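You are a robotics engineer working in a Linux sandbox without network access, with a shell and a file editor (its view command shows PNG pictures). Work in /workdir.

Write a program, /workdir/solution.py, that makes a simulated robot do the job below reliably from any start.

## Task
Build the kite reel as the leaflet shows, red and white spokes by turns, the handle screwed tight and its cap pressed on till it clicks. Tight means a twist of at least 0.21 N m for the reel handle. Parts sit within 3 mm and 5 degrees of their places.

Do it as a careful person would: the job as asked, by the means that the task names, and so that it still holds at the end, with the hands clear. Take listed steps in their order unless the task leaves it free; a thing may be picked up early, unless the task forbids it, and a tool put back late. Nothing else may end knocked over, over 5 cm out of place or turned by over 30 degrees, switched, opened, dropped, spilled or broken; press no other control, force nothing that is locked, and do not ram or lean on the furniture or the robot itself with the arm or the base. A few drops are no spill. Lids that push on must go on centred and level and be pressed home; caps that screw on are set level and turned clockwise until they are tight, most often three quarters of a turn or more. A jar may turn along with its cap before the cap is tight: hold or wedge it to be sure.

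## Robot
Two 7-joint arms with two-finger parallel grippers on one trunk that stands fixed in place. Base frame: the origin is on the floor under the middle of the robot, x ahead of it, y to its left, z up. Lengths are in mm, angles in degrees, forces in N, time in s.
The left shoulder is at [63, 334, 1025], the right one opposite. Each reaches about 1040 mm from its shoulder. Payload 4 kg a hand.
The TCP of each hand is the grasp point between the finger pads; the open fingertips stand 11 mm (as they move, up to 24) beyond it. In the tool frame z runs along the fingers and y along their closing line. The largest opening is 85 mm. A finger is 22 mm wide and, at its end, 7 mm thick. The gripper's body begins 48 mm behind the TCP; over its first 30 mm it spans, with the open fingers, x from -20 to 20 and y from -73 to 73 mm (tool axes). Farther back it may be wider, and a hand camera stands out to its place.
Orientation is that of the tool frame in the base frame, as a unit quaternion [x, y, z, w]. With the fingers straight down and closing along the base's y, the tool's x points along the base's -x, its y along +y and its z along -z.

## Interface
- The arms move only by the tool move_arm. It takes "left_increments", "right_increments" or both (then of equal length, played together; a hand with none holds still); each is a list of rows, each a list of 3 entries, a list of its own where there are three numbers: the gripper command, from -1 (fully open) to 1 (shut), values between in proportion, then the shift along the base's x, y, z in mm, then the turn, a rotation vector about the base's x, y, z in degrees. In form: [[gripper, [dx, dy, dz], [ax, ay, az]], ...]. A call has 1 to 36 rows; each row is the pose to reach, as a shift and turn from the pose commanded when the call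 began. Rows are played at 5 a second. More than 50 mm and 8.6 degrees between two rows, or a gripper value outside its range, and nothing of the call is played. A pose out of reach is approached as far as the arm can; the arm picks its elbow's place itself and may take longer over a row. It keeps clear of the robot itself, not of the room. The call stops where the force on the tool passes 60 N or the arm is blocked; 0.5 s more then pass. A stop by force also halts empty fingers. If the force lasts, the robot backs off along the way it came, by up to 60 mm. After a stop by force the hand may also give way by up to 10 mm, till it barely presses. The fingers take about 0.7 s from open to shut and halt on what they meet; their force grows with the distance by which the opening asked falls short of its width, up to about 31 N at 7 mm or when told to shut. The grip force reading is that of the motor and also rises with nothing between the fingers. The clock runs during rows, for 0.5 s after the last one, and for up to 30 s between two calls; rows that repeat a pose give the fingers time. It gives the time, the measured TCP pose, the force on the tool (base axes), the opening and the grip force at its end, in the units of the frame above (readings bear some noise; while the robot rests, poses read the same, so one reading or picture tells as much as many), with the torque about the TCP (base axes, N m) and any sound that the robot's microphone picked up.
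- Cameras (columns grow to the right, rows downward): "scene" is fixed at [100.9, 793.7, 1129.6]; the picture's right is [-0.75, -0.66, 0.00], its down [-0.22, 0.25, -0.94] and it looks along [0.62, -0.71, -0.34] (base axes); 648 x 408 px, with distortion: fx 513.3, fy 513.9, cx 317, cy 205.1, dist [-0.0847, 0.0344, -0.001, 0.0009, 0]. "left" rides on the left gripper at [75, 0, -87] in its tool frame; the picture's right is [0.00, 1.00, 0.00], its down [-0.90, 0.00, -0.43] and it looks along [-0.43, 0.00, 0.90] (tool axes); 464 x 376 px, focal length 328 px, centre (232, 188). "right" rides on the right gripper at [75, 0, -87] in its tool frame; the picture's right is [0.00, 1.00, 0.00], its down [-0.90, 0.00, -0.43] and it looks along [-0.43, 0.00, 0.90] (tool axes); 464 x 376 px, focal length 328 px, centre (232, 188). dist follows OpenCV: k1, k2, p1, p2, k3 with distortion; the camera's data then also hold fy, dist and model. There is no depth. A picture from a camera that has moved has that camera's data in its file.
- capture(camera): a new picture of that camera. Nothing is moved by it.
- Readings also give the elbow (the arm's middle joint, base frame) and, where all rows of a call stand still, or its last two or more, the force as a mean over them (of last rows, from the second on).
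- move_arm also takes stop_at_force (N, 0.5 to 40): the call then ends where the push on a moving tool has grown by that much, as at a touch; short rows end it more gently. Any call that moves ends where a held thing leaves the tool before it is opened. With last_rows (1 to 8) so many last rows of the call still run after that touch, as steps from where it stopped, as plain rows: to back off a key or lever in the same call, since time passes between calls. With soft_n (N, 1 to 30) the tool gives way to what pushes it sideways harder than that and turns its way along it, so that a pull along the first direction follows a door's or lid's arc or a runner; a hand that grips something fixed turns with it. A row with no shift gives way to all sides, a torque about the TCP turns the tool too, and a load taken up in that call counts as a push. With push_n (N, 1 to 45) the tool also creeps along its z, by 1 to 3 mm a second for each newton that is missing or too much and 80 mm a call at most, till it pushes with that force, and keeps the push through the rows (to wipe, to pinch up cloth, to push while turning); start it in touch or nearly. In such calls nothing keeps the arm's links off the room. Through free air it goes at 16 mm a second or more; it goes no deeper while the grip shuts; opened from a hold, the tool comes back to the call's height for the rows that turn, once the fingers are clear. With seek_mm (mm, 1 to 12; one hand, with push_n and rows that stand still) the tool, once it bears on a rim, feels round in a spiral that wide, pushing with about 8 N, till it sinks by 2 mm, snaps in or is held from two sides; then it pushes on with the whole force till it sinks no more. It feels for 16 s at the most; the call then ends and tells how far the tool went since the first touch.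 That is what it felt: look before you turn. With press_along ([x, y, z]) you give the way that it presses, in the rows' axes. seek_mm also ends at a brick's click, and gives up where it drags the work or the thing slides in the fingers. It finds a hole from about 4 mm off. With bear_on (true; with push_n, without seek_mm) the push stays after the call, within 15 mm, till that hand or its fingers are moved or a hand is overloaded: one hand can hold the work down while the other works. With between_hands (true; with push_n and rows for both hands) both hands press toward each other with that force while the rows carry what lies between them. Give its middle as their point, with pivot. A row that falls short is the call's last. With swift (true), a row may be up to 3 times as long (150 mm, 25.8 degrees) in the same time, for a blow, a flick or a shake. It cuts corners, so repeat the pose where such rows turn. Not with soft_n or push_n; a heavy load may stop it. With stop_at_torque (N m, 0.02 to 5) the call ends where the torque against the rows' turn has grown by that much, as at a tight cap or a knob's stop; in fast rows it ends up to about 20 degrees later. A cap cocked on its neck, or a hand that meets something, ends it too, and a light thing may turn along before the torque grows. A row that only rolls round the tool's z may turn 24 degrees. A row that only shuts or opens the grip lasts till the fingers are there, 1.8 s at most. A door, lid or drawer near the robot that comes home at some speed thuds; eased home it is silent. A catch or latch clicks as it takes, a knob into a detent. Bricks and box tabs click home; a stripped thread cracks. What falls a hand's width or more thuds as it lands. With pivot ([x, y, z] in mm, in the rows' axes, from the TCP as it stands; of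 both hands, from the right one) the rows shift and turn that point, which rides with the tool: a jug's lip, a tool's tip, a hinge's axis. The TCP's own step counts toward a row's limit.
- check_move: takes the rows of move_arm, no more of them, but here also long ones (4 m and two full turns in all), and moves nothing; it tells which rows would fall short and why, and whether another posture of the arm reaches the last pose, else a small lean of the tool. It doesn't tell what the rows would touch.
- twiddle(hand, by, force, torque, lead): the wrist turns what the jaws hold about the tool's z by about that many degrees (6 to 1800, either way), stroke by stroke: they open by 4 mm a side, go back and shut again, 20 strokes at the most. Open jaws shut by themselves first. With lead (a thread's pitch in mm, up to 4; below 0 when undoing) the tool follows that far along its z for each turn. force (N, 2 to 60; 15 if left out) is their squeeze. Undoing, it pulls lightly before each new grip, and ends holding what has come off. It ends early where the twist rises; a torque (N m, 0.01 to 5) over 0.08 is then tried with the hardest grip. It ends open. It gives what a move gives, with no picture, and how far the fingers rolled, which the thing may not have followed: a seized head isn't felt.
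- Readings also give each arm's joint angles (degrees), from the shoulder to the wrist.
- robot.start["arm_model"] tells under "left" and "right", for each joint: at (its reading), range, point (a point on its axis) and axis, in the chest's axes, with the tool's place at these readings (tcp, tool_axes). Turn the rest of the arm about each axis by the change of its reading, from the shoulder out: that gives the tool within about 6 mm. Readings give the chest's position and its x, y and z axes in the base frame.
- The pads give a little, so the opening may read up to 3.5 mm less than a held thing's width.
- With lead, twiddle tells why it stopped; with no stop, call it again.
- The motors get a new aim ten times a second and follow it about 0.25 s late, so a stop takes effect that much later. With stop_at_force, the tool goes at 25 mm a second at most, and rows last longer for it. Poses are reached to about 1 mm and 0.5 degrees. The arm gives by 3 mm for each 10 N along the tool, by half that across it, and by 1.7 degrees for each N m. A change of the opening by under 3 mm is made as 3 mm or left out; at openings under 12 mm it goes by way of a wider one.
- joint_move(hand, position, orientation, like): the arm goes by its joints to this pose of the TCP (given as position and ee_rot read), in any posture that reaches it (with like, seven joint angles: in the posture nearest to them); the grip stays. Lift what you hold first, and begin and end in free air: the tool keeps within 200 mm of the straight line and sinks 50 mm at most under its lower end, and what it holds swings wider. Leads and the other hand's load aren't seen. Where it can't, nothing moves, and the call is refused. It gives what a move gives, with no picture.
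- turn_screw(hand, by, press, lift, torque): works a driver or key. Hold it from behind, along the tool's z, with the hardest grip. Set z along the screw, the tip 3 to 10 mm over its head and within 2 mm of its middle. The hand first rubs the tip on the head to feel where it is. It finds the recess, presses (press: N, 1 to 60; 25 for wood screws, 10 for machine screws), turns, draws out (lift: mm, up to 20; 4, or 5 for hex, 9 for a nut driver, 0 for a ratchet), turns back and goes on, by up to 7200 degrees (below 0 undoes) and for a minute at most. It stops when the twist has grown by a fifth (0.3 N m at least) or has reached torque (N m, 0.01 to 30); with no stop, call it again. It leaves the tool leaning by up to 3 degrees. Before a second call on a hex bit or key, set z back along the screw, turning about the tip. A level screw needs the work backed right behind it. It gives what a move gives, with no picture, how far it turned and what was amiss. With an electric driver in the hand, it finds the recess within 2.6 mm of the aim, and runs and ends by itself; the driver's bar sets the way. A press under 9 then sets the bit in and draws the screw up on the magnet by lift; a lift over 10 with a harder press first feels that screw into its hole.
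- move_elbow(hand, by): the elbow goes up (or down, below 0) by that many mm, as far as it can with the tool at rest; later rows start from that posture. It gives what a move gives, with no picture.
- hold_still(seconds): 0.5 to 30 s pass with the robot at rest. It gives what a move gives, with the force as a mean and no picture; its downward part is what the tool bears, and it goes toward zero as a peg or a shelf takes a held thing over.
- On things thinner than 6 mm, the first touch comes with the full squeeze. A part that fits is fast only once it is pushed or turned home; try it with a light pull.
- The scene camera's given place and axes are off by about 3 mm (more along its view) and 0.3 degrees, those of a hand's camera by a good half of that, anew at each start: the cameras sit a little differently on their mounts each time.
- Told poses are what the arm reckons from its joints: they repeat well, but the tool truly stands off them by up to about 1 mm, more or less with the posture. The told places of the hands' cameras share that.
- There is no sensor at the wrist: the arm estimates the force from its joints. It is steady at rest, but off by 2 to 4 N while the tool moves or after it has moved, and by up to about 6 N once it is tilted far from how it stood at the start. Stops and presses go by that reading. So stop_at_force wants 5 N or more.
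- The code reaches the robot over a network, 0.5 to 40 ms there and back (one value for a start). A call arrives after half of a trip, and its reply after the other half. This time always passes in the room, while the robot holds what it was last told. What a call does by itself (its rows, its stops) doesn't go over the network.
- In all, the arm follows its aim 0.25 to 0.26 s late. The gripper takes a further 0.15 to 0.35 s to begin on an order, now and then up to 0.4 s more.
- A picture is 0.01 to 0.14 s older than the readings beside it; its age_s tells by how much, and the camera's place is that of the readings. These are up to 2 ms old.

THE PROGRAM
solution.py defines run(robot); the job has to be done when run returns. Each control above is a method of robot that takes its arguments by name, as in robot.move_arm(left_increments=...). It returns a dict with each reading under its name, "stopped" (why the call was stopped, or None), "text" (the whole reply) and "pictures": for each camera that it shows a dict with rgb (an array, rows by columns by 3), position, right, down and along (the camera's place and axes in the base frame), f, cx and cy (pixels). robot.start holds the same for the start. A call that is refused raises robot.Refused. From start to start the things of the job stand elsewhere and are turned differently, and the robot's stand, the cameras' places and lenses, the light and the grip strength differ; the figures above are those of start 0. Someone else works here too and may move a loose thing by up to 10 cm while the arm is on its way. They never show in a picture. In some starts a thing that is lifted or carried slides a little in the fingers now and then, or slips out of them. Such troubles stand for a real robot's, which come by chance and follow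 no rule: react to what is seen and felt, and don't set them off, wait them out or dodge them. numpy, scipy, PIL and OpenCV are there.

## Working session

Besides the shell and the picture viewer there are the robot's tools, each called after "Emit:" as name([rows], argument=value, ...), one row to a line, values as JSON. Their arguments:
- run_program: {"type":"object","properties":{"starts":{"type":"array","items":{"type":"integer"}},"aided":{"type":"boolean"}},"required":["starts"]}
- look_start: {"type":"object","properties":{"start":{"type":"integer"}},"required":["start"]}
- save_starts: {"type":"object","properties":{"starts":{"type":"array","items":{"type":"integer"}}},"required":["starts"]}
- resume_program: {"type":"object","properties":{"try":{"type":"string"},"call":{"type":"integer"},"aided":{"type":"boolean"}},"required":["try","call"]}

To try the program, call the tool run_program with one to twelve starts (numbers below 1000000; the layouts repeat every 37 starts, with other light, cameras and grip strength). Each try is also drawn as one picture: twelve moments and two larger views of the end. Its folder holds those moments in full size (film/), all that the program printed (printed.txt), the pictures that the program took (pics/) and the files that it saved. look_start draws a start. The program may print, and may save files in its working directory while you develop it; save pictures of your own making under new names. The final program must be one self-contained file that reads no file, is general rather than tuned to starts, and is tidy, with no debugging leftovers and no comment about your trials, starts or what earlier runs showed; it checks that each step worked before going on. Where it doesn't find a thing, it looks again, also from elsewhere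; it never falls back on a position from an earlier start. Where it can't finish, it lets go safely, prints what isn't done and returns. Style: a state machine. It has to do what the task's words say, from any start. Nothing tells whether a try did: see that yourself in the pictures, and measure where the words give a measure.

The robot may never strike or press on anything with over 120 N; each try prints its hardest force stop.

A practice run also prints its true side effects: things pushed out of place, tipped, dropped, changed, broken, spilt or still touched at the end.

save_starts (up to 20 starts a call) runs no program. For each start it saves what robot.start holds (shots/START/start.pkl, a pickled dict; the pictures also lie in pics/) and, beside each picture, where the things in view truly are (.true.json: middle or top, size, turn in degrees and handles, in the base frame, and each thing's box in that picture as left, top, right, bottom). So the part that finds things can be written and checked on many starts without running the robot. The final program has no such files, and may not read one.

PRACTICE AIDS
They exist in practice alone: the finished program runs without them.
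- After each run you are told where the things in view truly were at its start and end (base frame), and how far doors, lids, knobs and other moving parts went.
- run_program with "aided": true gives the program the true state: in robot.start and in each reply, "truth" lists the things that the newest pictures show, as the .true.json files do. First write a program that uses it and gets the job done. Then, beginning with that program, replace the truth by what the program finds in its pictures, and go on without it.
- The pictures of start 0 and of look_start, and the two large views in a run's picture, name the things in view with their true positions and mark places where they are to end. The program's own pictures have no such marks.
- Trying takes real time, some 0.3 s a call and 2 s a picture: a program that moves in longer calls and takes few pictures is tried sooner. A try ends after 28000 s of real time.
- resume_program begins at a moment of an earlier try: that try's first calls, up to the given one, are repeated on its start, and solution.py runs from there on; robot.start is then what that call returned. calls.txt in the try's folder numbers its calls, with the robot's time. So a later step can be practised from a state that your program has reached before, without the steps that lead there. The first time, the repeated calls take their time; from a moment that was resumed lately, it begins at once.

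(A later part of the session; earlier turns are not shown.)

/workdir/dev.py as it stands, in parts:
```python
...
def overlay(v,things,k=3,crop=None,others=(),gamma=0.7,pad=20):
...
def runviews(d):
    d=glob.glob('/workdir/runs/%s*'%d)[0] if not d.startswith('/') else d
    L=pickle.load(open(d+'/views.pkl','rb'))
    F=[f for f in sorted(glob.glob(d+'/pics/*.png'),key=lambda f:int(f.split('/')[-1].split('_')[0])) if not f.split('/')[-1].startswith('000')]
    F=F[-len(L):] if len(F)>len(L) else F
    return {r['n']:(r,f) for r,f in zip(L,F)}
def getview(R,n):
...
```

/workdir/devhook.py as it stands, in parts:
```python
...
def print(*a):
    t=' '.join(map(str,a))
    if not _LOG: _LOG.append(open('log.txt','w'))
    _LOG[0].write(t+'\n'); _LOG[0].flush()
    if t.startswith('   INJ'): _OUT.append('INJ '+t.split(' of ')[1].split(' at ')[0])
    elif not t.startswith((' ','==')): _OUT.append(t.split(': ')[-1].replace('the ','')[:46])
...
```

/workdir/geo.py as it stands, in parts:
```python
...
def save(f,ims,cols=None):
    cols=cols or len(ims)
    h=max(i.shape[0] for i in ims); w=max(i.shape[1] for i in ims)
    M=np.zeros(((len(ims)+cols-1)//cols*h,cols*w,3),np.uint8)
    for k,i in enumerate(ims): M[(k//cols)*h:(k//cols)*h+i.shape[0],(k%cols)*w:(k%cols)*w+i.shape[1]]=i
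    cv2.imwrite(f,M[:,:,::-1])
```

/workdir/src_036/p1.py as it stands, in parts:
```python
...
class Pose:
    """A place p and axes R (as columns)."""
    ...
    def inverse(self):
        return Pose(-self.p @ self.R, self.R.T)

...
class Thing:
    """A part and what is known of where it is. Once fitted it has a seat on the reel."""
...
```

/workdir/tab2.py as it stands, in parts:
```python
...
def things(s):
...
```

Emit:
run_program(starts=[296,297,298,299,300,301,302,303,304,305,306,307], aided=true)

```text
start 296: the program ran to its end; ended at 997 s after 601 calls; force stops 0; side effects: none; picture: runs/038_start296/film.png
truly, at the start (base frame, mm): reel disc with axle middle [633.0, 148.0, 813.0], turned 1.0 degrees; reel hub middle [524.0, 453.0, 776.0], turned 42.0 degrees; drilled reel disc middle [623.0, -40.0, 757.0], turned -88.0 degrees; ball bearing middle [532.0, 353.0, 748.0], turned 68.0 degrees; brass collar middle [568.0, 435.0, 750.0], turned -90.0 degrees; red spoke middle [653.0, 495.0, 787.0], turned -90.0 degrees; white spoke middle [653.0, 447.0, 787.0], turned -90.0 degrees; red spoke middle [653.0, 303.0, 787.0], turned -90.0 degrees; white spoke middle [653.0, 399.0, 787.0], turned -90.0 degrees; red spoke middle [653.0, 351.0, 787.0], turned -90.0 degrees; white spoke middle [653.0, 255.0, 787.0], turned -90.0 degrees; reel handle middle [581.0, -284.0, 760.0], turned 90.0 degrees; handle cap middle [548.0, -234.0, 752.0], turned -179.0 degrees; reel parts board middle [688.0, 120.0, 745.0], turned -90.0 degrees
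truly, at the end (base frame, mm): reel disc with axle middle [623.0, 144.0, 813.0], turned 4.0 degrees; reel hub middle [624.0, 144.0, 791.0], turned -67.0 degrees; drilled reel disc middle [623.0, 144.0, 837.0], turned -56.0 degrees; ball bearing middle [623.0, 144.0, 851.0], turned 42.0 degrees; brass collar middle [623.0, 144.0, 862.0], turned -130.0 degrees; red spoke middle [596.0, 89.0, 791.0], turned -117.0 degrees; white spoke middle [658.0, 92.0, 791.0], turned -132.0 degrees; red spoke middle [685.0, 148.0, 791.0], turned -42.0 degrees; white spoke middle [561.0, 140.0, 791.0], turned -127.0 degrees; red spoke middle [589.0, 195.0, 791.0], turned -147.0 degrees; white spoke middle [651.0, 199.0, 791.0], turned -62.0 degrees; reel handle middle [623.0, 144.0, 917.0], turned -102.0 degrees; handle cap middle [623.0, 144.0, 966.0], turned -141.0 degrees
INJ hub; hub slipped out of left hand; INJ red spoke; red spoke slipped out of left hand; white spoke stays 2.5 mm too high; left arm did not get to [664. 201. 850.] ; white spoke stays 2.4 mm too high x2; white spoke stays 2.3 mm too high; white spoke does not go home; white spoke stays 2.2 mm too high; INJ white spoke; white spoke slipped out of left hand; INJ white spoke; white spoke slipped out of left hand; INJ cap; cap slipped out of left hand; kite reel is built; end #601 t=997 real=2017

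start 297: the program ran to its end; ended at 921 s after 600 calls; force stops 0; side effects: none; picture: runs/038_start297/film.png
truly, at the start (base frame, mm): reel disc with axle middle [638.0, 118.0, 813.0], turned -90.0 degrees; reel hub middle [529.0, 249.0, 776.0], turned -34.0 degrees; drilled reel disc middle [703.0, -100.0, 757.0], turned -94.0 degrees; ball bearing middle [615.0, 415.0, 748.0], turned 161.0 degrees; brass collar middle [551.0, 363.0, 750.0], turned -103.0 degrees; red spoke middle [656.0, 493.0, 787.0], turned -90.0 degrees; white spoke middle [656.0, 445.0, 787.0], turned -90.0 degrees; red spoke middle [655.0, 301.0, 787.0], turned -90.0 degrees; white spoke middle [655.0, 397.0, 787.0], turned -90.0 degrees; red spoke middle [655.0, 349.0, 787.0], turned -90.0 degrees; white spoke middle [654.0, 253.0, 787.0], turned -90.0 degrees; reel handle middle [695.0, -271.0, 760.0], turned 47.0 degrees; handle cap middle [626.0, -301.0, 752.0], turned 87.0 degrees; reel parts board middle [688.0, 118.0, 745.0], turned -90.0 degrees
truly, at the end (base frame, mm): reel disc with axle middle [618.0, 146.0, 813.0], turned -107.0 degrees; reel hub middle [618.0, 146.0, 791.0], turned 2.0 degrees; drilled reel disc middle [703.0, -100.0, 757.0], turned -94.0 degrees; ball bearing middle [616.0, 415.0, 748.0], turned 161.0 degrees; brass collar middle [551.0, 363.0, 750.0], turned -103.0 degrees; red spoke middle [558.0, 132.0, 791.0], turned 179.0 degrees; white spoke middle [559.0, 12.0, 786.0], turned -135.0 degrees; red spoke middle [660.0, 101.0, 791.0], turned -78.0 degrees; white spoke middle [577.0, 192.0, 791.0], turned -167.0 degrees; red spoke middle [637.0, 205.0, 791.0], turned 163.0 degrees; white spoke middle [679.0, 160.0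, 791.0], turned 73.0 degrees; reel handle middle [683.0, -259.0, 760.0], turned 135.0 degrees; handle cap middle [626.0, -301.0, 752.0], turned 87.0 degrees
truly, parts that move: meter cupboard door turns from 0 (shut) to 105 (open) degrees: 0 at the start, 0 to 0 on the way, 0 at the end
e does not go home; white spoke stays 5.2 mm too high; white spoke stays 4.7 mm too high; white spoke stays 4.2 mm too high; white spoke does not go home; white spoke stays 3.3 mm too high; white spoke stays 3.8 mm too high; white spoke stays 3.7 mm too high; white spoke does not go home; white spoke stays 3.7 mm too high x2; white spoke stays 4.4 mm too high; white spoke does not go home; white spoke stays 4.8 mm too high; white spoke stays 4.9 mm too high; white spoke stays 5.0 mm too high; white spoke does not go home; white spoke 3, all spokes checked, drilled dis; end #600 t=921 real=1991

start 298: the program ran to its end; ended at 888 s after 368 calls; force stops 0; side effects: reel spoke1 on the floor; picture: runs/038_start298/film.png
truly, at the start (base frame, mm): reel disc with axle middle [638.0, 119.0, 813.0], turned -88.0 degrees; reel hub middle [524.0, 256.0, 776.0], turned 62.0 degrees; drilled reel disc middle [639.0, -86.0, 757.0], turned -71.0 degrees; ball bearing middle [547.0, 388.0, 748.0], turned 101.0 degrees; brass collar middle [560.0, 432.0, 750.0], turned -88.0 degrees; red spoke middle [643.0, 495.0, 787.0], turned -88.0 degrees; white spoke middle [645.0, 447.0, 787.0], turned -88.0 degrees; red spoke middle [648.0, 303.0, 787.0], turned -88.0 degrees; white spoke middle [646.0, 399.0, 787.0], turned -88.0 degrees; red spoke middle [647.0, 351.0, 787.0], turned -88.0 degrees; white spoke middle [650.0, 255.0, 787.0], turned -88.0 degrees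; reel handle middle [669.0, -317.0, 759.0], turned -86.0 degrees; handle cap middle [560.0, -271.0, 752.0], turned -158.0 degrees; reel parts board middle [688.0, 121.0, 745.0], turned -88.0 degrees
truly, at the end (base frame, mm): reel disc with axle middle [638.0, 120.0, 813.0], turned -88.0 degrees; reel hub middle [637.0, 120.0, 791.0], turned 67.0 degrees; drilled reel disc middle [639.0, -86.0, 757.0], turned -71.0 degrees; ball bearing middle [547.0, 388.0, 748.0], turned 101.0 degrees; brass collar middle [560.0, 432.0, 750.0], turned -88.0 degrees; red spoke middle [585.0, 87.0, 791.0], turned -148.0 degrees; white spoke middle [46.0, 238.0, 9.0], turned 6.0 degrees; red spoke middle [693.0, 91.0, 791.0], turned -73.0 degrees; white spoke middle [583.0, 148.0, 791.0], turned -147.0 degrees; red spoke middle [636.0, 181.0, 791.0], turned -89.0 degrees; white spoke middle [690.0, 153.0, 791.0], turned -88.0 degrees; reel handle middle [669.0, -317.0, 759.0], turned -86.0 degrees; handle cap middle [560.0, -271.0, 752.0], turned -158.0 degrees
truly, parts that move: meter cupboard door turns from 0 (shut) to 105 (open) degrees: 0 at the start, 0 to 0 on the way, 0 at the end
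INJ white spoke; white spoke slipped out of left hand; white spoke was not found; white spoke was not where it had been seen; white spoke was not found; white spoke 3, all spokes checked, drilled dis; end #368 t=888 real=1674

start 299: the program ran to its end; ended at 566 s after 310 calls; force stops 0; side effects: reel spoke4 on the floor; picture: runs/038_start299/film.png
truly, at the start (base frame, mm): reel disc with axle middle [638.0, 120.0, 813.0], turned -90.0 degrees; reel hub middle [521.0, 255.0, 776.0], turned -47.0 degrees; drilled reel disc middle [743.0, -116.0, 757.0], turned 161.0 degrees; ball bearing middle [534.0, 337.0, 748.0], turned 167.0 degrees; brass collar middle [582.0, 382.0, 750.0], turned -146.0 degrees; red spoke middle [653.0, 495.0, 787.0], turned -90.0 degrees; white spoke middle [653.0, 447.0, 787.0], turned -90.0 degrees; red spoke middle [653.0, 303.0, 787.0], turned -90.0 degrees; white spoke middle [653.0, 399.0, 787.0], turned -90.0 degrees; red spoke middle [653.0, 351.0, 787.0], turned -90.0 degrees; white spoke middle [653.0, 255.0, 787.0], turned -90.0 degrees; reel handle middle [721.0, -268.0, 760.0], turned 159.0 degrees; handle cap middle [624.0, -288.0, 752.0], turned -57.0 degrees; reel parts board middle [688.0, 120.0, 745.0], turned -90.0 degrees
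truly, at the end (base frame, mm): reel disc with axle middle [635.0, 120.0, 813.0], turned -90.0 degrees; reel hub middle [635.0, 121.0, 791.0], turned -54.0 degrees; drilled reel disc middle [743.0, -116.0, 757.0], turned 161.0 degrees; ball bearing middle [534.0, 337.0, 748.0], turned 167.0 degrees; brass collar middle [582.0, 382.0, 750.0], turned -146.0 degrees; red spoke middle [653.0, 495.0, 787.0], turned -90.0 degrees; white spoke middle [653.0, 447.0, 787.0], turned -90.0 degrees; red spoke middle [688.0, 89.0, 791.0], turned -61.0 degrees; white spoke middle [653.0, 399.0, 787.0], turned -90.0 degrees; red spoke middle [281.0, 213.0, 9.0], turned 42.0 degrees; white spoke middle [653.0, 255.0, 787.0], turned -90.0 degrees; reel handle middle [714.0, -285.0, 760.0], turned -111.0 degrees; handle cap middle [624.0, -288.0, 752.0], turned -57.0 degrees
truly, parts that move: meter cupboard door turns from 0 (shut) to 105 (open) degrees: 0 at the start, 0 to 0 on the way, 0 at the end
INJ red spoke; red spoke slipped out of left hand; INJ red spoke; red spoke slipped out of right hand; INJ red spoke; red spoke slipped out of left hand; red spoke was not found x2; red spoke 2, red spoke 3, white spoke 1, white; end #310 t=566 real=988

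start 300: the program ran to its end; ended at 955 s after 565 calls; force stops 0; side effects: none; picture: runs/038_start300/film.png
truly, at the start (base frame, mm): reel disc with axle middle [647.0, 116.0, 813.0], turned -89.0 degrees; reel hub middle [744.0, 341.0, 776.0], turned -130.0 degrees; drilled reel disc middle [725.0, -107.0, 757.0], turned -143.0 degrees; ball bearing middle [555.0, 344.0, 748.0], turned -46.0 degrees; brass collar middle [574.0, 430.0, 750.0], turned -89.0 degrees; red spoke middle [658.0, 491.0, 787.0], turned -89.0 degrees; white spoke middle [659.0, 443.0, 787.0], turned -89.0 degrees; red spoke middle [660.0, 299.0, 787.0], turned -89.0 degrees; white spoke middle [659.0, 395.0, 787.0], turned -89.0 degrees; red spoke middle [660.0, 347.0, 787.0], turned -89.0 degrees; white spoke middle [661.0, 251.0, 787.0], turned -89.0 degrees; reel handle middle [618.0, -276.0, 760.0], turned 125.0 degrees; handle cap middle [575.0, -220.0, 752.0], turned -89.0 degrees; reel parts board middle [697.0, 116.0, 745.0], turned -89.0 degrees
truly, at the end (base frame, mm): reel disc with axle middle [653.0, 125.0, 813.0], turned -105.0 degrees; drilled reel disc middle [653.0, 125.0, 837.0], turned -165.0 degrees; ball bearing middle [653.0, 125.0, 851.0], turned -88.0 degrees; red spoke middle [592.0, 109.0, 791.0], turned -166.0 degrees; white spoke middle [637.0, 65.0, 791.0], turned -165.0 degrees; red spoke middle [697.0, 81.0, 791.0], turned -74.0 degrees; white spoke middle [609.0, 169.0, 791.0], turned 44.0 degrees; red spoke middle [669.0, 185.0, 791.0], turned 26.0 degrees; white spoke middle [713.0, 141.0, 791.0], turned -106.0 degrees; reel handle middle [653.0, 125.0, 917.0], turned -67.0 degrees; handle cap middle [653.0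, 125.0, 966.0], turned -61.0 degrees
INJ red spoke; red spoke slipped out of left hand; INJ red spoke; red spoke slipped out of left hand; INJ white spoke; white spoke slipped out of left hand; INJ ball bearing; ball bearing slipped out of left hand; INJ handle; handle slipped out of left hand; kite reel is built; end #565 t=955 real=1976

start 301: the program ran to its end; ended at 986 s after 570 calls; force stops 0; side effects: none; picture: runs/038_start301/film.png
truly, at the start (base frame, mm): reel disc with axle middle [645.0, 113.0, 813.0], turned -89.0 degrees; reel hub middle [726.0, 386.0, 776.0], turned 53.0 degrees; drilled reel disc middle [613.0, -88.0, 757.0], turned -173.0 degrees; ball bearing middle [530.0, 389.0, 748.0], turned 76.0 degrees; brass collar middle [606.0, 427.0, 750.0], turned 148.0 degrees; red spoke middle [654.0, 488.0, 787.0], turned -89.0 degrees; white spoke middle [654.0, 440.0, 787.0], turned -89.0 degrees; red spoke middle [657.0, 296.0, 787.0], turned -89.0 degrees; white spoke middle [655.0, 392.0, 787.0], turned -89.0 degrees; red spoke middle [656.0, 344.0, 787.0], turned -89.0 degrees; white spoke middle [657.0, 249.0, 787.0], turned -89.0 degrees; reel handle middle [750.0, -261.0, 760.0], turned -179.0 degrees; handle cap middle [620.0, -328.0, 749.0], turned -145.0 degrees; reel parts board middle [695.0, 114.0, 745.0], turned -89.0 degrees
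truly, at the end (base frame, mm): reel disc with axle middle [640.0, 112.0, 813.0], turned 115.0 degrees; reel hub middle [640.0, 112.0, 791.0], turned -125.0 degrees; drilled reel disc middle [641.0, 112.0, 837.0], turned 54.0 degrees; ball bearing middle [641.0, 112.0, 851.0], turned -112.0 degrees; brass collar middle [641.0, 112.0, 862.0], turned -54.0 degrees; red spoke middle [676.0, 162.0, 791.0], turned 115.0 degrees; white spoke middle [615.0, 168.0, 791.0], turned 23.0 degrees; red spoke middle [579.0, 118.0, 791.0], turned 145.0 degrees; white spoke middle [702.0, 106.0, 791.0], turned 55.0 degrees; red spoke middle [666.0, 56.0, 791.0], turned 114.0 degrees; white spoke middle [605.0, 62.0, 791.0], turned 115.0 degrees; reel handle middle [640.0, 112.0, 917.0], turned 30.0 degrees; handle cap middle [640.0, 112.0, 966.0], turned -143.0 degrees
INJ hub; hub slipped out of left hand; INJ red spoke; red spoke slipped out of left hand; INJ white spoke; white spoke slipped out of left hand; INJ white spoke; white spoke slipped out of left hand; cap was not where it had been seen; kite reel is built; end #570 t=986 real=1919

start 302: the program ran to its end; ended at 949 s after 532 calls; force stops 0; side effects: none; picture: runs/038_start302/film.png
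truly, at the start (base frame, mm): reel disc with axle middle [696.0, 121.0, 813.0], turned -91.0 degrees; reel hub middle [550.0, 214.0, 776.0], turned 20.0 degrees; drilled reel disc middle [590.0, -98.0, 757.0], turned 1.0 degrees; ball bearing middle [612.0, 385.0, 748.0], turned 81.0 degrees; brass collar middle [617.0, 433.0, 750.0], turned -171.0 degrees; red spoke middle [658.0, 495.0, 787.0], turned -91.0 degrees; white spoke middle [657.0, 447.0, 787.0], turned -91.0 degrees; red spoke middle [654.0, 303.0, 787.0], turned -91.0 degrees; white spoke middle [656.0, 399.0, 787.0], turned -91.0 degrees; red spoke middle [655.0, 351.0, 787.0], turned -91.0 degrees; white spoke middle [653.0, 255.0, 787.0], turned -91.0 degrees; reel handle middle [643.0, -264.0, 760.0], turned -17.0 degrees; handle cap middle [526.0, -305.0, 752.0], turned -158.0 degrees
truly, at the end (base frame, mm): reel disc with axle middle [623.0, 119.0, 813.0], turned 142.0 degrees; reel hub middle [624.0, 119.0, 791.0], turned -101.0 degrees; drilled reel disc middle [623.0, 119.0, 837.0], turned -38.0 degrees; ball bearing middle [623.0, 119.0, 851.0], turned -98.0 degrees; brass collar middle [623.0, 119.0, 862.0], turned 28.0 degrees; red spoke middle [591.0, 123.0, 768.0], turned -5.0 degrees; white spoke middle [566.0, 96.0, 791.0], turned 111.0 degrees; red spoke middle [615.0, 57.0, 791.0], turned 171.0 degrees; white spoke middle [632.0, 180.0, 791.0], turned 80.0 degrees; red spoke middle [681.0, 142.0, 791.0], turned 82.0 degrees; white spoke middle [672.0, 81.0, 791.0], turned 97.0 degrees; reel handle middle [623.0, 119.0, 917.0], turned -156.0 degrees; handle cap middle [623.0, 119.0, 966.0], turned -132.0 degrees
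INJ hub; hub slipped out of left hand; INJ white spoke; white spoke slipped out of left hand; INJ drilled disc; drilled disc slipped out of left hand; INJ ball bearing; ball bearing slipped out of left hand; brass collar was not where it had been seen; INJ handle; handle slipped out of right hand; INJ cap; cap slipped out of left hand; kite reel is built; end #532 t=948 real=1869

start 303: the program ran to its end; ended at 355 s after 196 calls; force stops 0; side effects: none; picture: runs/038_start303/film.png
truly, at the start (base frame, mm): reel disc with axle middle [638.0, 120.0, 813.0], turned -90.0 degrees; reel hub middle [597.0, 244.0, 776.0], turned -107.0 degrees; drilled reel disc middle [578.0, -105.0, 757.0], turned 72.0 degrees; ball bearing middle [592.0, 337.0, 748.0], turned -35.0 degrees; brass collar middle [575.0, 400.0, 750.0], turned 166.0 degrees; red spoke middle [653.0, 495.0, 787.0], turned -90.0 degrees; white spoke middle [653.0, 447.0, 787.0], turned -90.0 degrees; red spoke middle [653.0, 303.0, 787.0], turned -90.0 degrees; white spoke middle [653.0, 399.0, 787.0], turned -90.0 degrees; red spoke middle [653.0, 351.0, 787.0], turned -90.0 degrees; white spoke middle [653.0, 255.0, 787.0], turned -90.0 degrees; reel handle middle [638.0, -251.0, 760.0], turned 56.0 degrees; handle cap middle [588.0, -243.0, 752.0], turned -166.0 degrees
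truly, at the end (base frame, mm): reel disc with axle middle [638.0, 120.0, 813.0], turned -90.0 degrees; reel hub middle [638.0, 120.0, 791.0], turned -105.0 degrees; drilled reel disc middle [578.0, -105.0, 757.0], turned 72.0 degrees; ball bearing middle [592.0, 337.0, 748.0], turned -35.0 degrees; brass collar middle [575.0, 400.0, 750.0], turned 166.0 degrees; red spoke middle [653.0, 495.0, 787.0], turned -90.0 degrees; white spoke middle [653.0, 447.0, 787.0], turned -90.0 degrees; red spoke middle [946.0, 258.0, 744.0], turned 7.0 degrees; white spoke middle [653.0, 399.0, 787.0], turned -90.0 degrees; red spoke middle [653.0, 351.0, 787.0], turned -90.0 degrees; white spoke middle [653.0, 255.0, 787.0], turned -90.0 degrees; reel handle middle [639.0, -252.0, 760.0], turned -37.0 degrees; handle cap middle [588.0, -243.0, 752.0], turned -166.0 degrees
truly, parts that move: meter cupboard door turns from 0 (shut) to 105 (open) degrees: 0 at the start, 0 to 0 on the way, 0 at the end
INJ red spoke; red spoke slipped out of left hand; no way to take red spoke x6; red spoke 1, red spoke 2, red spoke 3, white s; end #196 t=355 real=661

start 304: the program ran to its end; ended at 1050 s after 630 calls; force stops 0; side effects: none; picture: runs/038_start304/film.png
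truly, at the start (base frame, mm): reel disc with axle middle [638.0, 120.0, 813.0], turned -90.0 degrees; reel hub middle [731.0, 453.0, 776.0], turned 7.0 degrees; drilled reel disc middle [633.0, -85.0, 757.0], turned -73.0 degrees; ball bearing middle [583.0, 392.0, 748.0], turned -90.0 degrees; brass collar middle [530.0, 413.0, 750.0], turned -166.0 degrees; red spoke middle [653.0, 495.0, 787.0], turned -90.0 degrees; white spoke middle [653.0, 447.0, 787.0], turned -90.0 degrees; red spoke middle [653.0, 303.0, 787.0], turned -90.0 degrees; white spoke middle [653.0, 399.0, 787.0], turned -90.0 degrees; red spoke middle [653.0, 351.0, 787.0], turned -90.0 degrees; white spoke middle [653.0, 255.0, 787.0], turned -90.0 degrees; reel handle middle [704.0, -306.0, 760.0], turned 46.0 degrees; handle cap middle [523.0, -227.0, 752.0], turned 98.0 degrees; reel parts board middle [688.0, 120.0, 745.0], turned -90.0 degrees
truly, at the end (base frame, mm): reel disc with axle middle [642.0, 119.0, 813.0], turned -92.0 degrees; reel hub middle [641.0, 119.0, 791.0], turned -96.0 degrees; drilled reel disc middle [642.0, 119.0, 837.0], turned -32.0 degrees; ball bearing middle [641.0, 119.0, 851.0], turned -151.0 degrees; brass collar middle [641.0, 119.0, 862.0], turned 162.0 degrees; red spoke middle [587.0, 90.0, 791.0], turned -153.0 degrees; white spoke middle [640.0, 57.0, 791.0], turned -152.0 degrees; red spoke middle [694.0, 86.0, 791.0], turned 43.0 degrees; white spoke middle [590.0, 152.0, 791.0], turned -152.0 degrees; red spoke middle [645.0, 181.0, 791.0], turned 179.0 degrees; white spoke middle [697.0, 148.0, 791.0], turned -93.0 degrees; reel handle middle [642.0, 119.0, 917.0], turned -126.0 degrees; handle cap middle [642.0, 119.0, 966.0], turned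 126.0 degrees
truly, parts that move: meter cupboard door turns from 0 (shut) to 105 (open) degrees: 0 at the start, 0 to 0 on the way, 0 at the end
INJ hub; hub slipped out of left hand; INJ red spoke; red spoke slipped out of left hand; INJ red spoke; red spoke slipped out of left hand; INJ red spoke; red spoke slipped out of left hand; INJ ball bearing; ball bearing slipped out of left hand; INJ handle; handle slipped out of right hand; kite reel is built; end #630 t=1050 real=2099

start 305: the program ran to its end; ended at 1064 s after 615 calls; force stops 0; side effects: none; picture: runs/038_start305/film.png
truly, at the start (base frame, mm): reel disc with axle middle [630.0, 116.0, 813.0], turned -90.0 degrees; reel hub middle [590.0, 591.0, 750.0], turned 91.0 degrees; drilled reel disc middle [568.0, -98.0, 757.0], turned 87.0 degrees; ball bearing middle [531.0, 351.0, 748.0], turned -41.0 degrees; brass collar middle [583.0, 422.0, 750.0], turned -25.0 degrees; red spoke middle [647.0, 491.0, 787.0], turned -90.0 degrees; white spoke middle [647.0, 443.0, 787.0], turned -90.0 degrees; red spoke middle [646.0, 299.0, 787.0], turned -90.0 degrees; white spoke middle [646.0, 395.0, 787.0], turned -90.0 degrees; red spoke middle [646.0, 347.0, 787.0], turned -90.0 degrees; white spoke middle [645.0, 251.0, 787.0], turned -90.0 degrees; reel handle middle [691.0, -263.0, 760.0], turned -155.0 degrees; handle cap middle [585.0, -313.0, 752.0], turned 81.0 degrees; reel parts board middle [680.0, 116.0, 745.0], turned -90.0 degrees
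truly, at the end (base frame, mm): reel disc with axle middle [632.0, 119.0, 813.0], turned -91.0 degrees; drilled reel disc middle [633.0, 119.0, 837.0], turned -151.0 degrees; red spoke middle [578.0, 89.0, 791.0], turned -166.0 degrees; white spoke middle [579.0, 151.0, 791.0], turned -166.0 degrees; red spoke middle [633.0, 181.0, 791.0], turned 165.0 degrees; white spoke middle [687.0, 149.0, 791.0], turned -91.0 degrees; reel handle middle [679.0, -250.0, 760.0], turned 133.0 degrees; handle cap middle [585.0, -313.0, 752.0], turned 81.0 degrees
truly, parts that move: meter cupboard door turns from 0 (shut) to 105 (open) degrees: 0 at the start, 0 to 0 on the way, 0 at the end
INJ red spoke; red spoke slipped out of left hand x2; INJ drilled disc; drilled disc slipped out of left hand; brass collar does not sit in its place; brass collar was not found x3; brass collar, handle set on, handle run down, ; end #615 t=1064 real=1926

start 306: the program ran to its end; ended at 1151 s after 673 calls; force stops 0; side effects: none; picture: runs/038_start306/film.png
truly, at the start (base frame, mm): reel disc with axle middle [632.0, 109.0, 813.0], turned -89.0 degrees; reel hub middle [578.0, 289.0, 776.0], turned -135.0 degrees; drilled reel disc middle [697.0, -127.0, 757.0], turned -96.0 degrees; ball bearing middle [590.0, 383.0, 748.0], turned 2.0 degrees; brass collar middle [558.0, 423.0, 750.0], turned -89.0 degrees; red spoke middle [642.0, 484.0, 787.0], turned -89.0 degrees; white spoke middle [643.0, 436.0, 787.0], turned -89.0 degrees; red spoke middle [645.0, 292.0, 787.0], turned -89.0 degrees; white spoke middle [643.0, 388.0, 787.0], turned -89.0 degrees; red spoke middle [644.0, 340.0, 787.0], turned -89.0 degrees; white spoke middle [645.0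, 244.0, 787.0], turned -89.0 degrees; reel handle middle [618.0, -282.0, 760.0], turned -94.0 degrees; handle cap middle [508.0, -299.0, 749.0], turned -134.0 degrees; reel parts board middle [682.0, 110.0, 745.0], turned -89.0 degrees
truly, at the end (base frame, mm): reel disc with axle middle [631.0, 107.0, 813.0], turned 122.0 degrees; reel hub middle [631.0, 107.0, 791.0], turned 62.0 degrees; drilled reel disc middle [632.0, 107.0, 837.0], turned 121.0 degrees; ball bearing middle [632.0, 107.0, 851.0], turned -140.0 degrees; brass collar middle [631.0, 107.0, 862.0], turned 125.0 degrees; red spoke middle [661.0, 162.0, 791.0], turned 62.0 degrees; white spoke middle [599.0, 160.0, 791.0], turned 62.0 degrees; red spoke middle [569.0, 105.0, 791.0], turned -29.0 degrees; white spoke middle [693.0, 109.0, 791.0], turned 61.0 degrees; red spoke middle [664.0, 54.0, 791.0], turned 108.0 degrees; white spoke middle [602.0, 52.0, 791.0], turned 121.0 degrees; reel handle middle [631.0, 107.0, 917.0], turned 42.0 degrees; handle cap middle [631.0, 107.0, 966.0], turned 16.0 degrees
red spoke slipped out of left hand; INJ red spoke; red spoke slipped out of left hand; INJ red spoke; red spoke slipped out of left hand x2; INJ red spoke; red spoke slipped out of left hand; no way to bring red spoke to its place; INJ brass collar; brass collar slipped out of left hand; INJ cap; cap slipped out of left hand; kite reel is built; end #673 t=1151 real=2160

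start 307: the program ran to its end; ended at 807 s after 485 calls; force stops 0; side effects: none; picture: runs/038_start307/film.png
truly, at the start (base frame, mm): reel disc with axle middle [639.0, 115.0, 813.0], turned -92.0 degrees; reel hub middle [568.0, 243.0, 776.0], turned -115.0 degrees; drilled reel disc middle [698.0, -262.0, 757.0], turned -92.0 degrees; ball bearing middle [601.0, 343.0, 748.0], turned 7.0 degrees; brass collar middle [561.0, 402.0, 750.0], turned 74.0 degrees; red spoke middle [666.0, 489.0, 787.0], turned -92.0 degrees; white spoke middle [664.0, 441.0, 787.0], turned -92.0 degrees; red spoke middle [660.0, 297.0, 787.0], turned -92.0 degrees; white spoke middle [663.0, 393.0, 787.0], turned -92.0 degrees; red spoke middle [661.0, 345.0, 787.0], turned -92.0 degrees; white spoke middle [658.0, 249.0, 787.0], turned -92.0 degrees; reel handle middle [565.0, -371.0, 751.0], turned 82.0 degrees; handle cap middle [549.0, -259.0, 752.0], turned 35.0 degrees; reel parts board middle [689.0, 113.0, 745.0], turned -92.0 degrees
truly, at the end (base frame, mm): reel disc with axle middle [641.0, 126.0, 813.0], turned 114.0 degrees; reel hub middle [641.0, 125.0, 791.0], turned 98.0 degrees; drilled reel disc middle [641.0, 126.0, 837.0], turned 174.0 degrees; ball bearing middle [641.0, 126.0, 851.0], turned -172.0 degrees; brass collar middle [642.0, 126.0, 862.0], turned -129.0 degrees; red spoke middle [616.0, 183.0, 791.0], turned 24.0 degrees; white spoke middle [579.0, 133.0, 791.0], turned 84.0 degrees; red spoke middle [605.0, 76.0, 791.0], turned 143.0 degrees; white spoke middle [678.0, 176.0, 791.0], turned 54.0 degrees; red spoke middle [703.0, 119.0, 791.0], turned 54.0 degrees; white spoke middle [666.0, 69.0, 791.0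], turned 69.0 degrees; reel handle middle [641.0, 126.0, 917.0], turned -101.0 degrees; handle cap middle [641.0, 126.0, 966.0], turned 59.0 degrees
INJ drilled disc; drilled disc slipped out of right hand; INJ ball bearing; ball bearing slipped out of left hand; brass collar slipped out of left hand; INJ brass collar; brass collar slipped out of left hand; kite reel is built; end #485 t=808 real=1750
```

```bash
cd /workdir; sed -n '/== all spokes/,/== brass/p' runs/038_start302/log.txt | cut -c1-135 | head -42; python3 - <<'E'
exec(open('dev.py').read())
R=runviews('038_start302'); last=None
for n,(r,f) in R.items():
    s=[(x['centre'],x['tilt']) for x in r['truth'] if x['name']=='red spoke' and x['tilt']>5]
    if s and s!=last: print(n,s); last=s
E
```

```text
== all spokes checked #228 t=373 real=748
   #230 follow_reel True 0.84 [630.7 120.3 744.2] 29.9 err[ 0.7 -0.7 -0.3] lean 0.0/0 spin -0.1
   #230 seat_miss red spoke 0.84 -0.1
   #230 seat_miss white spoke 0.84 0.3
   #230 seat_miss red spoke 0.81 -0.3
   #230 seat_miss white spoke 0.64 -0.4
   #230 seat_miss red spoke 0.82 -0.5
   #230 seat_miss white spoke 0.76 0.3
== drilled disc #230 t=375 real=750
   #237 pick left drilled disc at [591.5 -97.5 780.8] tilt 0 J7 -10 gap 43.5 hold [-0.1  0.  36.4] err[ 0.4 -0.5  0.1] lean 0.2/0 spin 
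   INJECTED drop of drilled disc at [627.6, 102.6, 933.1] row 10
      #239 the held thing left the tool
drilled disc: the drilled disc slipped out of the left hand
== drilled disc #240 t=394 real=784
   #245 spot drilled disc err[ 0.3 -0.3 -0.2] lean 12.6/12 spin 0.4
   #250 study drilled disc err[ 0.4 -0.3  0. ] lean 12.8/12 spin 0.9
   #257 pick left drilled disc at [625.2  10.  798.8] tilt 1 J7 25 gap 44.0 hold [-4.7  0.  36.5] err[-0.3 -0.7 -0.2] lean 12.6/12 spin
   #259 measure_hold judge 0.48 -> 0.80 turn 0.5 hold [-4.5 -0.8 36.6] err[ 1.1 -0.4 -0.5] lean 0.5/0 spin -0.3
   #264 insert depth 0.2 F [0.5 0.7 1.2]
   #267 follow_reel True 0.94 [630.6 120.7 744.2] 29.8 err[ 0.6 -0.3 -0.3] lean 0.0/0 spin -0.2
   #267 seat_miss drilled disc 0.95 -0.0
== ball bearing #267 t=447 real=884
   #274 pick left ball bearing at [612.2 386.2 769.4] tilt 0 J7 -18 gap 29.6 hold [ 0.7  0.  25.2] err[0.8 0.1 0.7] lean 0.2/0
   INJECTED drop of ball bearing at [625.7, 176.5, 912.5] row 9
      #276 the held thing left the tool
ball bearing: the ball bearing slipped out of the left hand
== ball bearing #277 t=468 real=917
   #282 spot ball bearing err[ 1.  -0.5  0.5] lean 0.0/0
   #290 pick left ball bearing at [623.2 226.6 770. ] tilt 12 J7 -94 gap 28.8 hold [ 5.7  0.  25.1] err[0.4 0.8 0.8] lean 0.4/0
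   #292 measure_hold judge 0.36 -> 0.71 turn 0.4 hold [ 5.5 -0.9 24.7] err[-0.1  1.2 -0. ] lean 0.5/1
   #292 follow_reel True 0.85 [630.  120.9 743.9] 29.8 err[-0.  -0.1 -0.6] lean 0.0/0 spin -0.2
   #296 insert depth 3.2 F [2.3 0.8 7.1]
   #299 follow_reel True 0.92 [630.  119.9 744.1] 29.8 err[ 0.  -0.1 -0.4] lean 0.0/0 spin -0.2
   #299 seat_miss ball bearing 0.85 1.3
== brass collar #299 t=510 real=1011
243 [([645.0, 98.0, 768.0], 90)]
259 [([643.0, 101.0, 768.0], 90)]
267 [([647.0, 94.0, 768.0], 90)]
299 [([646.0, 93.0, 768.0], 90)]
395 [([645.0, 93.0, 768.0], 90)]
405 [([644.0, 92.0, 768.0], 90)]
411 [([643.0, 91.0, 768.0], 90)]
418 [([641.0, 88.0, 768.0], 90)]
424 [([640.0, 88.0, 768.0], 90)]
430 [([640.0, 89.0, 768.0], 90)]
435 [([585.0, 122.0, 768.0], 90)]
449 [([586.0, 123.0, 768.0], 90)]
456 [([591.0, 123.0, 768.0], 90)]
```

```bash
cd /workdir && sed -n '/== white spoke 3/,$p' runs/038_start297/log.txt | cut -c1-140 | head -44; echo; grep -B7 -A3 "stays 2.5" runs/038_start296/log.txt | cut -c1-150
```

```text
== white spoke 3 #394 t=684 real=1345
   #397 follow white spoke 0.45 err[ 0.2  1.  -0.7] lean 0.1/0
   #400 follow white spoke 0.46 err[-0.1  1.1 -1.2] lean 0.1/0
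   #401 pick left white spoke at [656.  446.6 821. ] tilt 0 J7 9 gap 17.2 hold [-0.4  0.  77.4] err[ 0.9  1.4 -1.2] lean 0.3/1
   #405 measure_hold judge 0.19 -> 0.37 turn 1.1 hold [ 0.4 -0.6 73.6] err[ 2.5 -0.6  2.9] lean 1.0/0
   #405 follow_reel True 0.66 [638.6 120.3 744.2] -30.7 err[ 0.6  1.3 -0.3] lean 0.0/0 spin 0.3
the white spoke stays 2.8 mm too high
   #411 measure_hold judge 0.39 -> 0.39 turn 0.0 hold [ 0.4 -0.6 73.6] err[ 2.4 -0.7  2.7] lean 0.2/1
   #411 follow_reel True 0.64 [637.7 122.3 744.2] -31.3 err[ 0.7  1.3 -0.3] lean 0.0/0 spin 0.7
   #413 measure_hold judge 0.38 -> 0.38 turn 0.0 hold [ 0.4 -0.6 73.6] err[ 1.4 -0.5  2.9] lean 0.4/2
   #413 follow_reel True 0.65 [637.7 122.3 744.1] -31.4 err[ 0.7  1.3 -0.4] lean 0.0/0 spin 0.6
the white spoke stays 2.8 mm too high
   #419 measure_hold judge 0.34 -> 0.34 turn 0.0 hold [ 0.4 -0.6 73.6] err[ 2.2 -0.8  2.9] lean 0.2/2
   #419 follow_reel True 0.65 [636.4 123.9 744.2] -32.3 err[ 0.4  0.9 -0.3] lean 0.0/0 spin 0.7
   #421 measure_hold judge 0.34 -> 0.34 turn 0.0 hold [ 0.4 -0.6 73.6] err[ 2.3 -0.6  2.2] lean 0.2/2
   #421 follow_reel True 0.65 [636.5 124.  744.1] -32.2 err[ 0.5  1.  -0.4] lean 0.0/0 spin 0.8
the white spoke stays 2.7 mm too high
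   #428 measure_hold judge 0.33 -> 0.38 turn 0.6 hold [ 1.4 -0.3 72.6] err[ 3.4 -1.4  3.9] lean 1.0/1
   #428 follow_reel True 0.64 [636.  125.6 744.3] -32.7 err[ 0.   1.6 -0.2] lean 0.0/0 spin 0.3
white spoke 3: the white spoke does not go home
== white spoke 3 #428 t=729 real=1469
   #430 measure_hold judge 0.37 -> 0.37 turn 0.0 hold [ 1.4 -0.3 72.6] err[ 3.1 -1.2  3.5] lean 0.3/2
   #430 follow_reel True 0.66 [635.9 125.8 744.5] -32.7 err[-0.1  1.8 -0. ] lean 0.0/0 spin 0.3
the white spoke stays 3.5 mm too high
   #440 measure_hold judge 0.39 -> 0.39 turn 0.0 hold [ 1.4 -0.3 72.6] err[ 3.2 -1.7  3.7] lean 0.4/2
   #440 follow_reel True 0.66 [634.9 128.9 744.2] -33.1 err[-0.1  1.9 -0.3] lean 0.0/0 spin -0.1
   #442 measure_hold judge 0.40 -> 0.40 turn 0.0 hold [ 1.4 -0.3 72.6] err[ 2.8 -1.8  3.3] lean 0.4/2
   #442 follow_reel True 0.66 [635.1 128.4 744.2] -33.1 err[ 0.1  1.4 -0.3] lean 0.0/0 spin -0.1
the white spoke stays 3.8 mm too high
   #452 measure_hold judge 0.33 -> 0.33 turn 0.0 hold [ 1.4 -0.3 72.6] err[ 3.  -2.2  3.4] lean 0.4/1
   #452 follow_reel True 0.65 [634.2 130.8 744.4] -34.0 err[ 0.2  0.8 -0.1] lean 0.0/0 spin 0.0
   #454 measure_hold judge 0.31 -> 0.34 turn 0.2 hold [ 1.1 -0.3 70.7] err[ 3.4 -1.8  5.5] lean 0.4/1
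   #454 follow_reel True 0.66 [634.2 131.  744. ] -34.0 err[ 0.2  1.  -0.5] lean 0.0/0 spin 0.0
the white spoke stays 5.5 mm too high
   #462 measure_hold judge 0.22 -> 0.22 turn 0.0 hold [ 1.1 -0.3 70.7] err[ 2.8 -1.1  5.1] lean 0.6/3
   #462 follow_reel True 0.65 [633.3 133.2 744.4] -34.8 err[ 0.3  1.2 -0.1] lean 0.0/0 spin 0.2
white spoke 3: the white spoke does not go home
== white spoke 3 #462 t=763 real=1556
   #464 measure_hold judge 0.29 -> 0.29 turn 0.0 hold [ 1.1 -0.3 70.7] err[ 2.5 -0.9  5.1] lean 0.2/4
   #464 follow_reel True 0.66 [633.1 133.3 744.5] -34.6 err[ 0.1  1.3 -0. ] lean 0.0/0 spin 0.4
the white spoke stays 5.2 mm too high
   #472 measure_hold judge 0.29 -> 0.29 turn 0.0 hold [ 1.1 -0.3 70.7] err[ 2.6 -1.   5.3] lean 0.0/2
   #472 follow_reel True 0.66 [633.2 135.3 744.1] -35.0 err[ 0.2  1.3 -0.4] lean 0.0/0 spin -0.0
   #474 measure_hold judge 0.26 -> 0.26 turn 0.0 hold [ 1.1 -0.3 70.7] err[ 3.  -0.9  4.4] lean 0.0/2

   #203 seat_miss red spoke 0.75 -1.9
== white spoke 1 #203 t=349 real=669
   #211 follow white spoke 0.41 err[-0.3 -1.3  9.4] lean 0.0/0
   #214 follow white spoke 0.36 err[-0.4 -1.2  9.3] lean 0.1/0
   #215 pick left white spoke at [652.6 253.2 830.9] tilt 0 J7 -5 gap 17.3 hold [-0.1 -0.  76.9] err[-0.6 -0.7  9.3] lean 0.1/1
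   #217 measure_hold judge 0.07 -> 0.07 turn 0.0 hold [-0.1 -0.  76.9] err[-0.1 -0.8  9.8] lean 0.2/0
   #217 follow_reel True 0.66 [632.  146.5 743.8] 1.3 err[-2.  -0.5 -0.7] lean 0.0/0 spin 0.3
the white spoke stays 2.5 mm too high
      #226 at [659.1 200.2 834.6] goal [663.9 201.3 849.7] ang 1.2 [  5.6  53.3 -14.5  63.5  12.8  65.  -36.1] [ 12.7  51.    0.   63.5   0.4  64.8 -2
white spoke 1: the left arm did not get to [664. 201. 850.] 
== white spoke 1 #226 t=381 real=729
```

```bash
cd /workdir && python3 - <<'E'
exec(open('dev.py').read())
R=runviews('038_start296'); last=None
for n,(r,f) in R.items():
    s=[np.round(q[0]).tolist() for q in r['things'][5:8] if q is not None]
    if s!=last and n<220: print(n,s); last=s
# survey heights of spokes in all recent runs
for d in sorted(glob.glob('runs/03[5678]_start*')):
    R=runviews(d.split('/')[1]); n=min(k for k in R if k>44); r=R[n][0]
    z=[round(q[0][2]) for q in r['things'][2:8] if q is not None]
    if len(z)<6 or max(z)>746 or min(z)<742: print(d,z)
R=runviews('038_start297'); v,b=getview(R,405); t=b.things[v.rec['load']]
a=overlay(v,[t],k=4,crop=600); r2=R[411][0]
hold=Pose(*r2['tool']).inverse()*Pose(*r2['things'][r2['load']]); t2=Thing(t.shape,v.tool*hold)
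save('v/a.png',[a,overlay(v,[t2],k=4,crop=600)],2)
E
```

```text
6 []
24 [[653.0, 253.0, 754.0], [654.0, 445.0, 744.0], [654.0, 397.0, 744.0]]
48 [[651.0, 252.0, 754.0], [652.0, 445.0, 744.0], [652.0, 397.0, 744.0]]
211 [[651.0, 251.0, 754.0], [652.0, 445.0, 744.0], [652.0, 397.0, 744.0]]
214 [[653.0, 254.0, 754.0], [652.0, 445.0, 744.0], [652.0, 397.0, 744.0]]
217 [[663.0, 201.0, 771.0], [652.0, 445.0, 744.0], [652.0, 397.0, 744.0]]Traceback (most recent call last):
  File "<stdin>", line 8, in <module>
  File "<string>", line 61, in runviews
FileNotFoundError: [Errno 2] No such file or directory: '/workdir/runs/037_start200/views.pkl'
```

View /workdir/v/a.png

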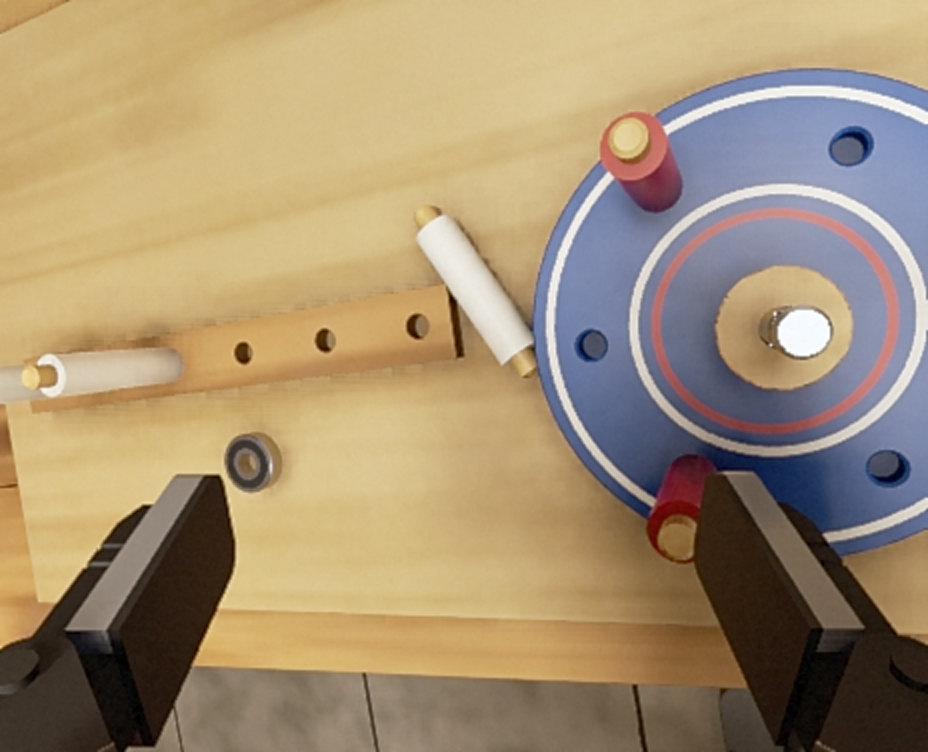

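```bash
cd /workdir && python3 - <<'E'
exec(open('dev.py').read())
for d in sorted(glob.glob('runs/03[568]_start*')):
    R=runviews(d.split('/')[1]); n=min(k for k in R if k>44); r=R[n][0]
    z=[round(q[0][2]) for q in r['things'][2:8] if q is not None]
    if len(z)<6 or max(z)>746 or min(z)<742: print(d,z)
R=runviews('038_start297'); v,b=getview(R,405); t=b.things[v.rec['load']]
a=overlay(v,[t],k=4,crop=440); r2=R[411][0]
hold=Pose(*r2['tool']).inverse()*Pose(*r2['things'][r2['load']]); t2=Thing(t.shape,v.tool*hold)
R=runviews('038_start302'); v3,b3=getview(R,267)
save('v/a.png',[a,overlay(v,[t2],k=4,crop=440),overlay(v3,[],k=1)],3)
E
```

```text
runs/038_start296 [744, 754, 744, 754, 744, 744]
runs/038_start305 [744, 744, 744, 754, 754, 754]
```

View /workdir/v/a.png

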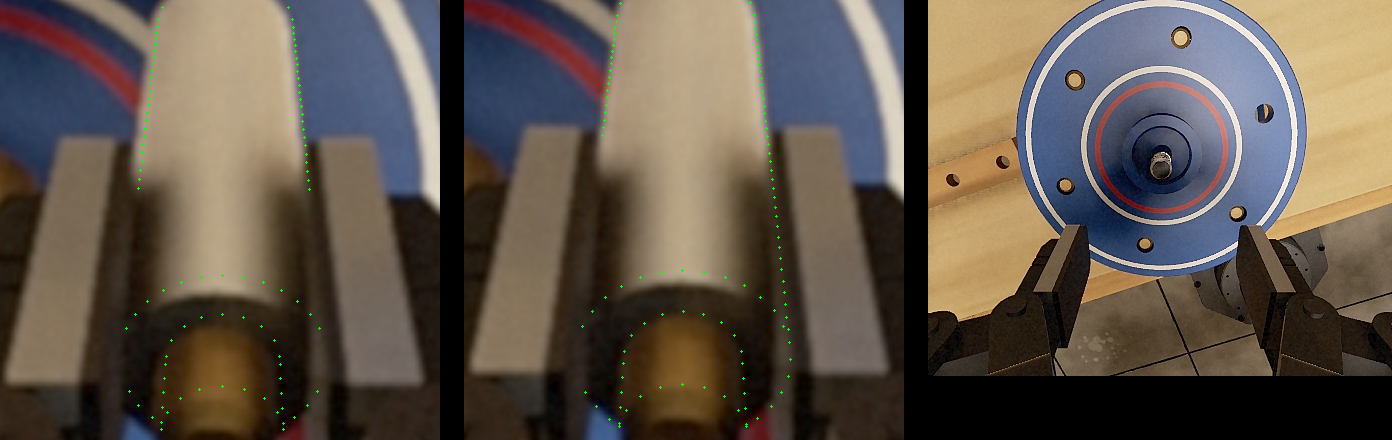

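```bash
cd /workdir && sed -n '/== ball bearing/,$p' runs/038_start305/log.txt | cut -c1-140 | head -22; grep -E "INJECTED" runs/038_start29[89]/log.txt runs/038_start303/log.txt; grep -B3 -A3 "no way to bring" runs/038_start306/log.txt | cut -c1-150; python3 - <<'E'
exec(open('dev.py').read())
R=runviews('038_start305'); last=None; ims=[]
for n,(r,f) in R.items():
    s=[(x['name'][-6:],x['centre'],x['tilt']) for x in r['truth'] if x['name'] in('brass collar','ball bearing')]
    if s and s!=last and n>330: print(n,s); last=s
E
```

```text
== ball bearing #372 t=592 real=1144
   #384 pick left ball bearing at [530.  351.4 768.7] tilt 0 J7 28 gap 30.0 hold [ 0.2  0.  24.1] err[-0.8  0.4  0.1] lean 0.1/0
   #386 measure_hold judge 0.75 -> 0.75 turn 0.0 hold [ 0.2  0.  24.1] err[-0.1  0.6  0.7] lean 0.1/0
   #386 follow_reel True 0.85 [630.9 119.4 744.3] -31.0 err[ 0.9  1.4 -0.2] lean 0.0/0 spin 0.0
   #390 insert depth 1.4 F [-1.6  0.9  2. ]
   #393 follow_reel True 0.94 [631.9 119.8 744.7] -30.9 err[0.9 0.8 0.2] lean 0.0/0 spin 0.1
   #393 seat_miss ball bearing 0.89 1.2
== brass collar #393 t=626 real=1205
   #400 pick left brass collar at [583.3 422.9 770. ] tilt 0 J7 20 gap 20.9 hold [-0.9  0.  25.6] err[-0.6  0.6  0.4] lean 0.2/0
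   #402 measure_hold judge 0.48 -> 0.48 turn 0.0 hold [-0.9  0.  25.6] err[-0.2  0.5  0.5] lean 0.1/0
   #402 follow_reel True 0.85 [631.9 119.5 744.3] -31.0 err[ 0.9  0.5 -0.2] lean 0.0/0 spin 0.0
   #406 insert depth 0.1 F [-1.   0.4  1.3]
   #409 follow_reel True 0.93 [632.9 120.1 744.4] -30.9 err[ 0.9  1.1 -0.1] lean 0.0/0 spin 0.1
   #409 seat_miss brass collar 0.61 3.2
   #411 follow_reel True 0.93 [632.9 119.9 744.4] -30.9 err[ 0.9  0.9 -0.1] lean 0.0/0 spin 0.1
   #411 seat_miss brass collar 0.82 9.3
brass collar: the brass collar does not sit in its place
== brass collar #411 t=656 real=1274
   #416 spot brass collar lost
   #416 study brass collar lost
   #421 spot brass collar lost
   #442 spot brass collar err[-150.7  245.3 -116.4] lean 90.0/0
runs/038_start298/log.txt:   INJECTED drop of white spoke at [598.2, 270.6, 845.5] row 10
runs/038_start299/log.txt:   INJECTED drop of red spoke at [687.4, 234.4, 844.6] row 7
runs/038_start299/log.txt:   INJECTED drop of red spoke at [577.2, -8.5, 834.5] row 10
runs/038_start299/log.txt:   INJECTED drop of red spoke at [534.2, 57.3, 845.3] row 3
runs/038_start303/log.txt:   INJECTED drop of red spoke at [677.2, 166.9, 860.6] row 9
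   #259 follow red spoke 0.39 err[  4.3   1.1 -13.1] lean 90.0/95
   #262 pick right red spoke at [624.1 196.9 825.5] tilt 22 J7 -89 gap 17.6 hold [-48.6   0.   20.9] err[  5.3   1.5 -13. ] lean 90.7/95
   #264 measure_hold judge 0.12 -> 0.63 turn 5.2 hold [-47.4   0.7   4.3] err[ 1.6 -1.1 -1.6] lean 95.0/94
red spoke 2: no way to bring the red spoke to its place
== red spoke 2 #264 t=446 real=821
   #267 measure_hold judge 0.47 -> 0.47 turn 0.0 hold [-47.4   0.7   4.3] err[-0.4 -0.4 -1.2] lean 89.8/89
   #271 put_down [550.6 -37.2 769.4] [503.7 -37.9 761.9]
332 [('earing', [531.0, 351.0, 748.0], 0), ('collar', [583.0, 422.0, 750.0], 0)]
386 [('earing', [631.0, 119.0, 898.0], 0), ('collar', [583.0, 422.0, 750.0], 0)]
393 [('earing', [632.0, 119.0, 851.0], 0), ('collar', [583.0, 422.0, 750.0], 0)]
402 [('earing', [632.0, 119.0, 851.0], 0), ('collar', [632.0, 119.0, 900.0], 0)]
409 [('earing', [633.0, 119.0, 851.0], 0), ('collar', [632.0, 119.0, 862.0], 0)]
```

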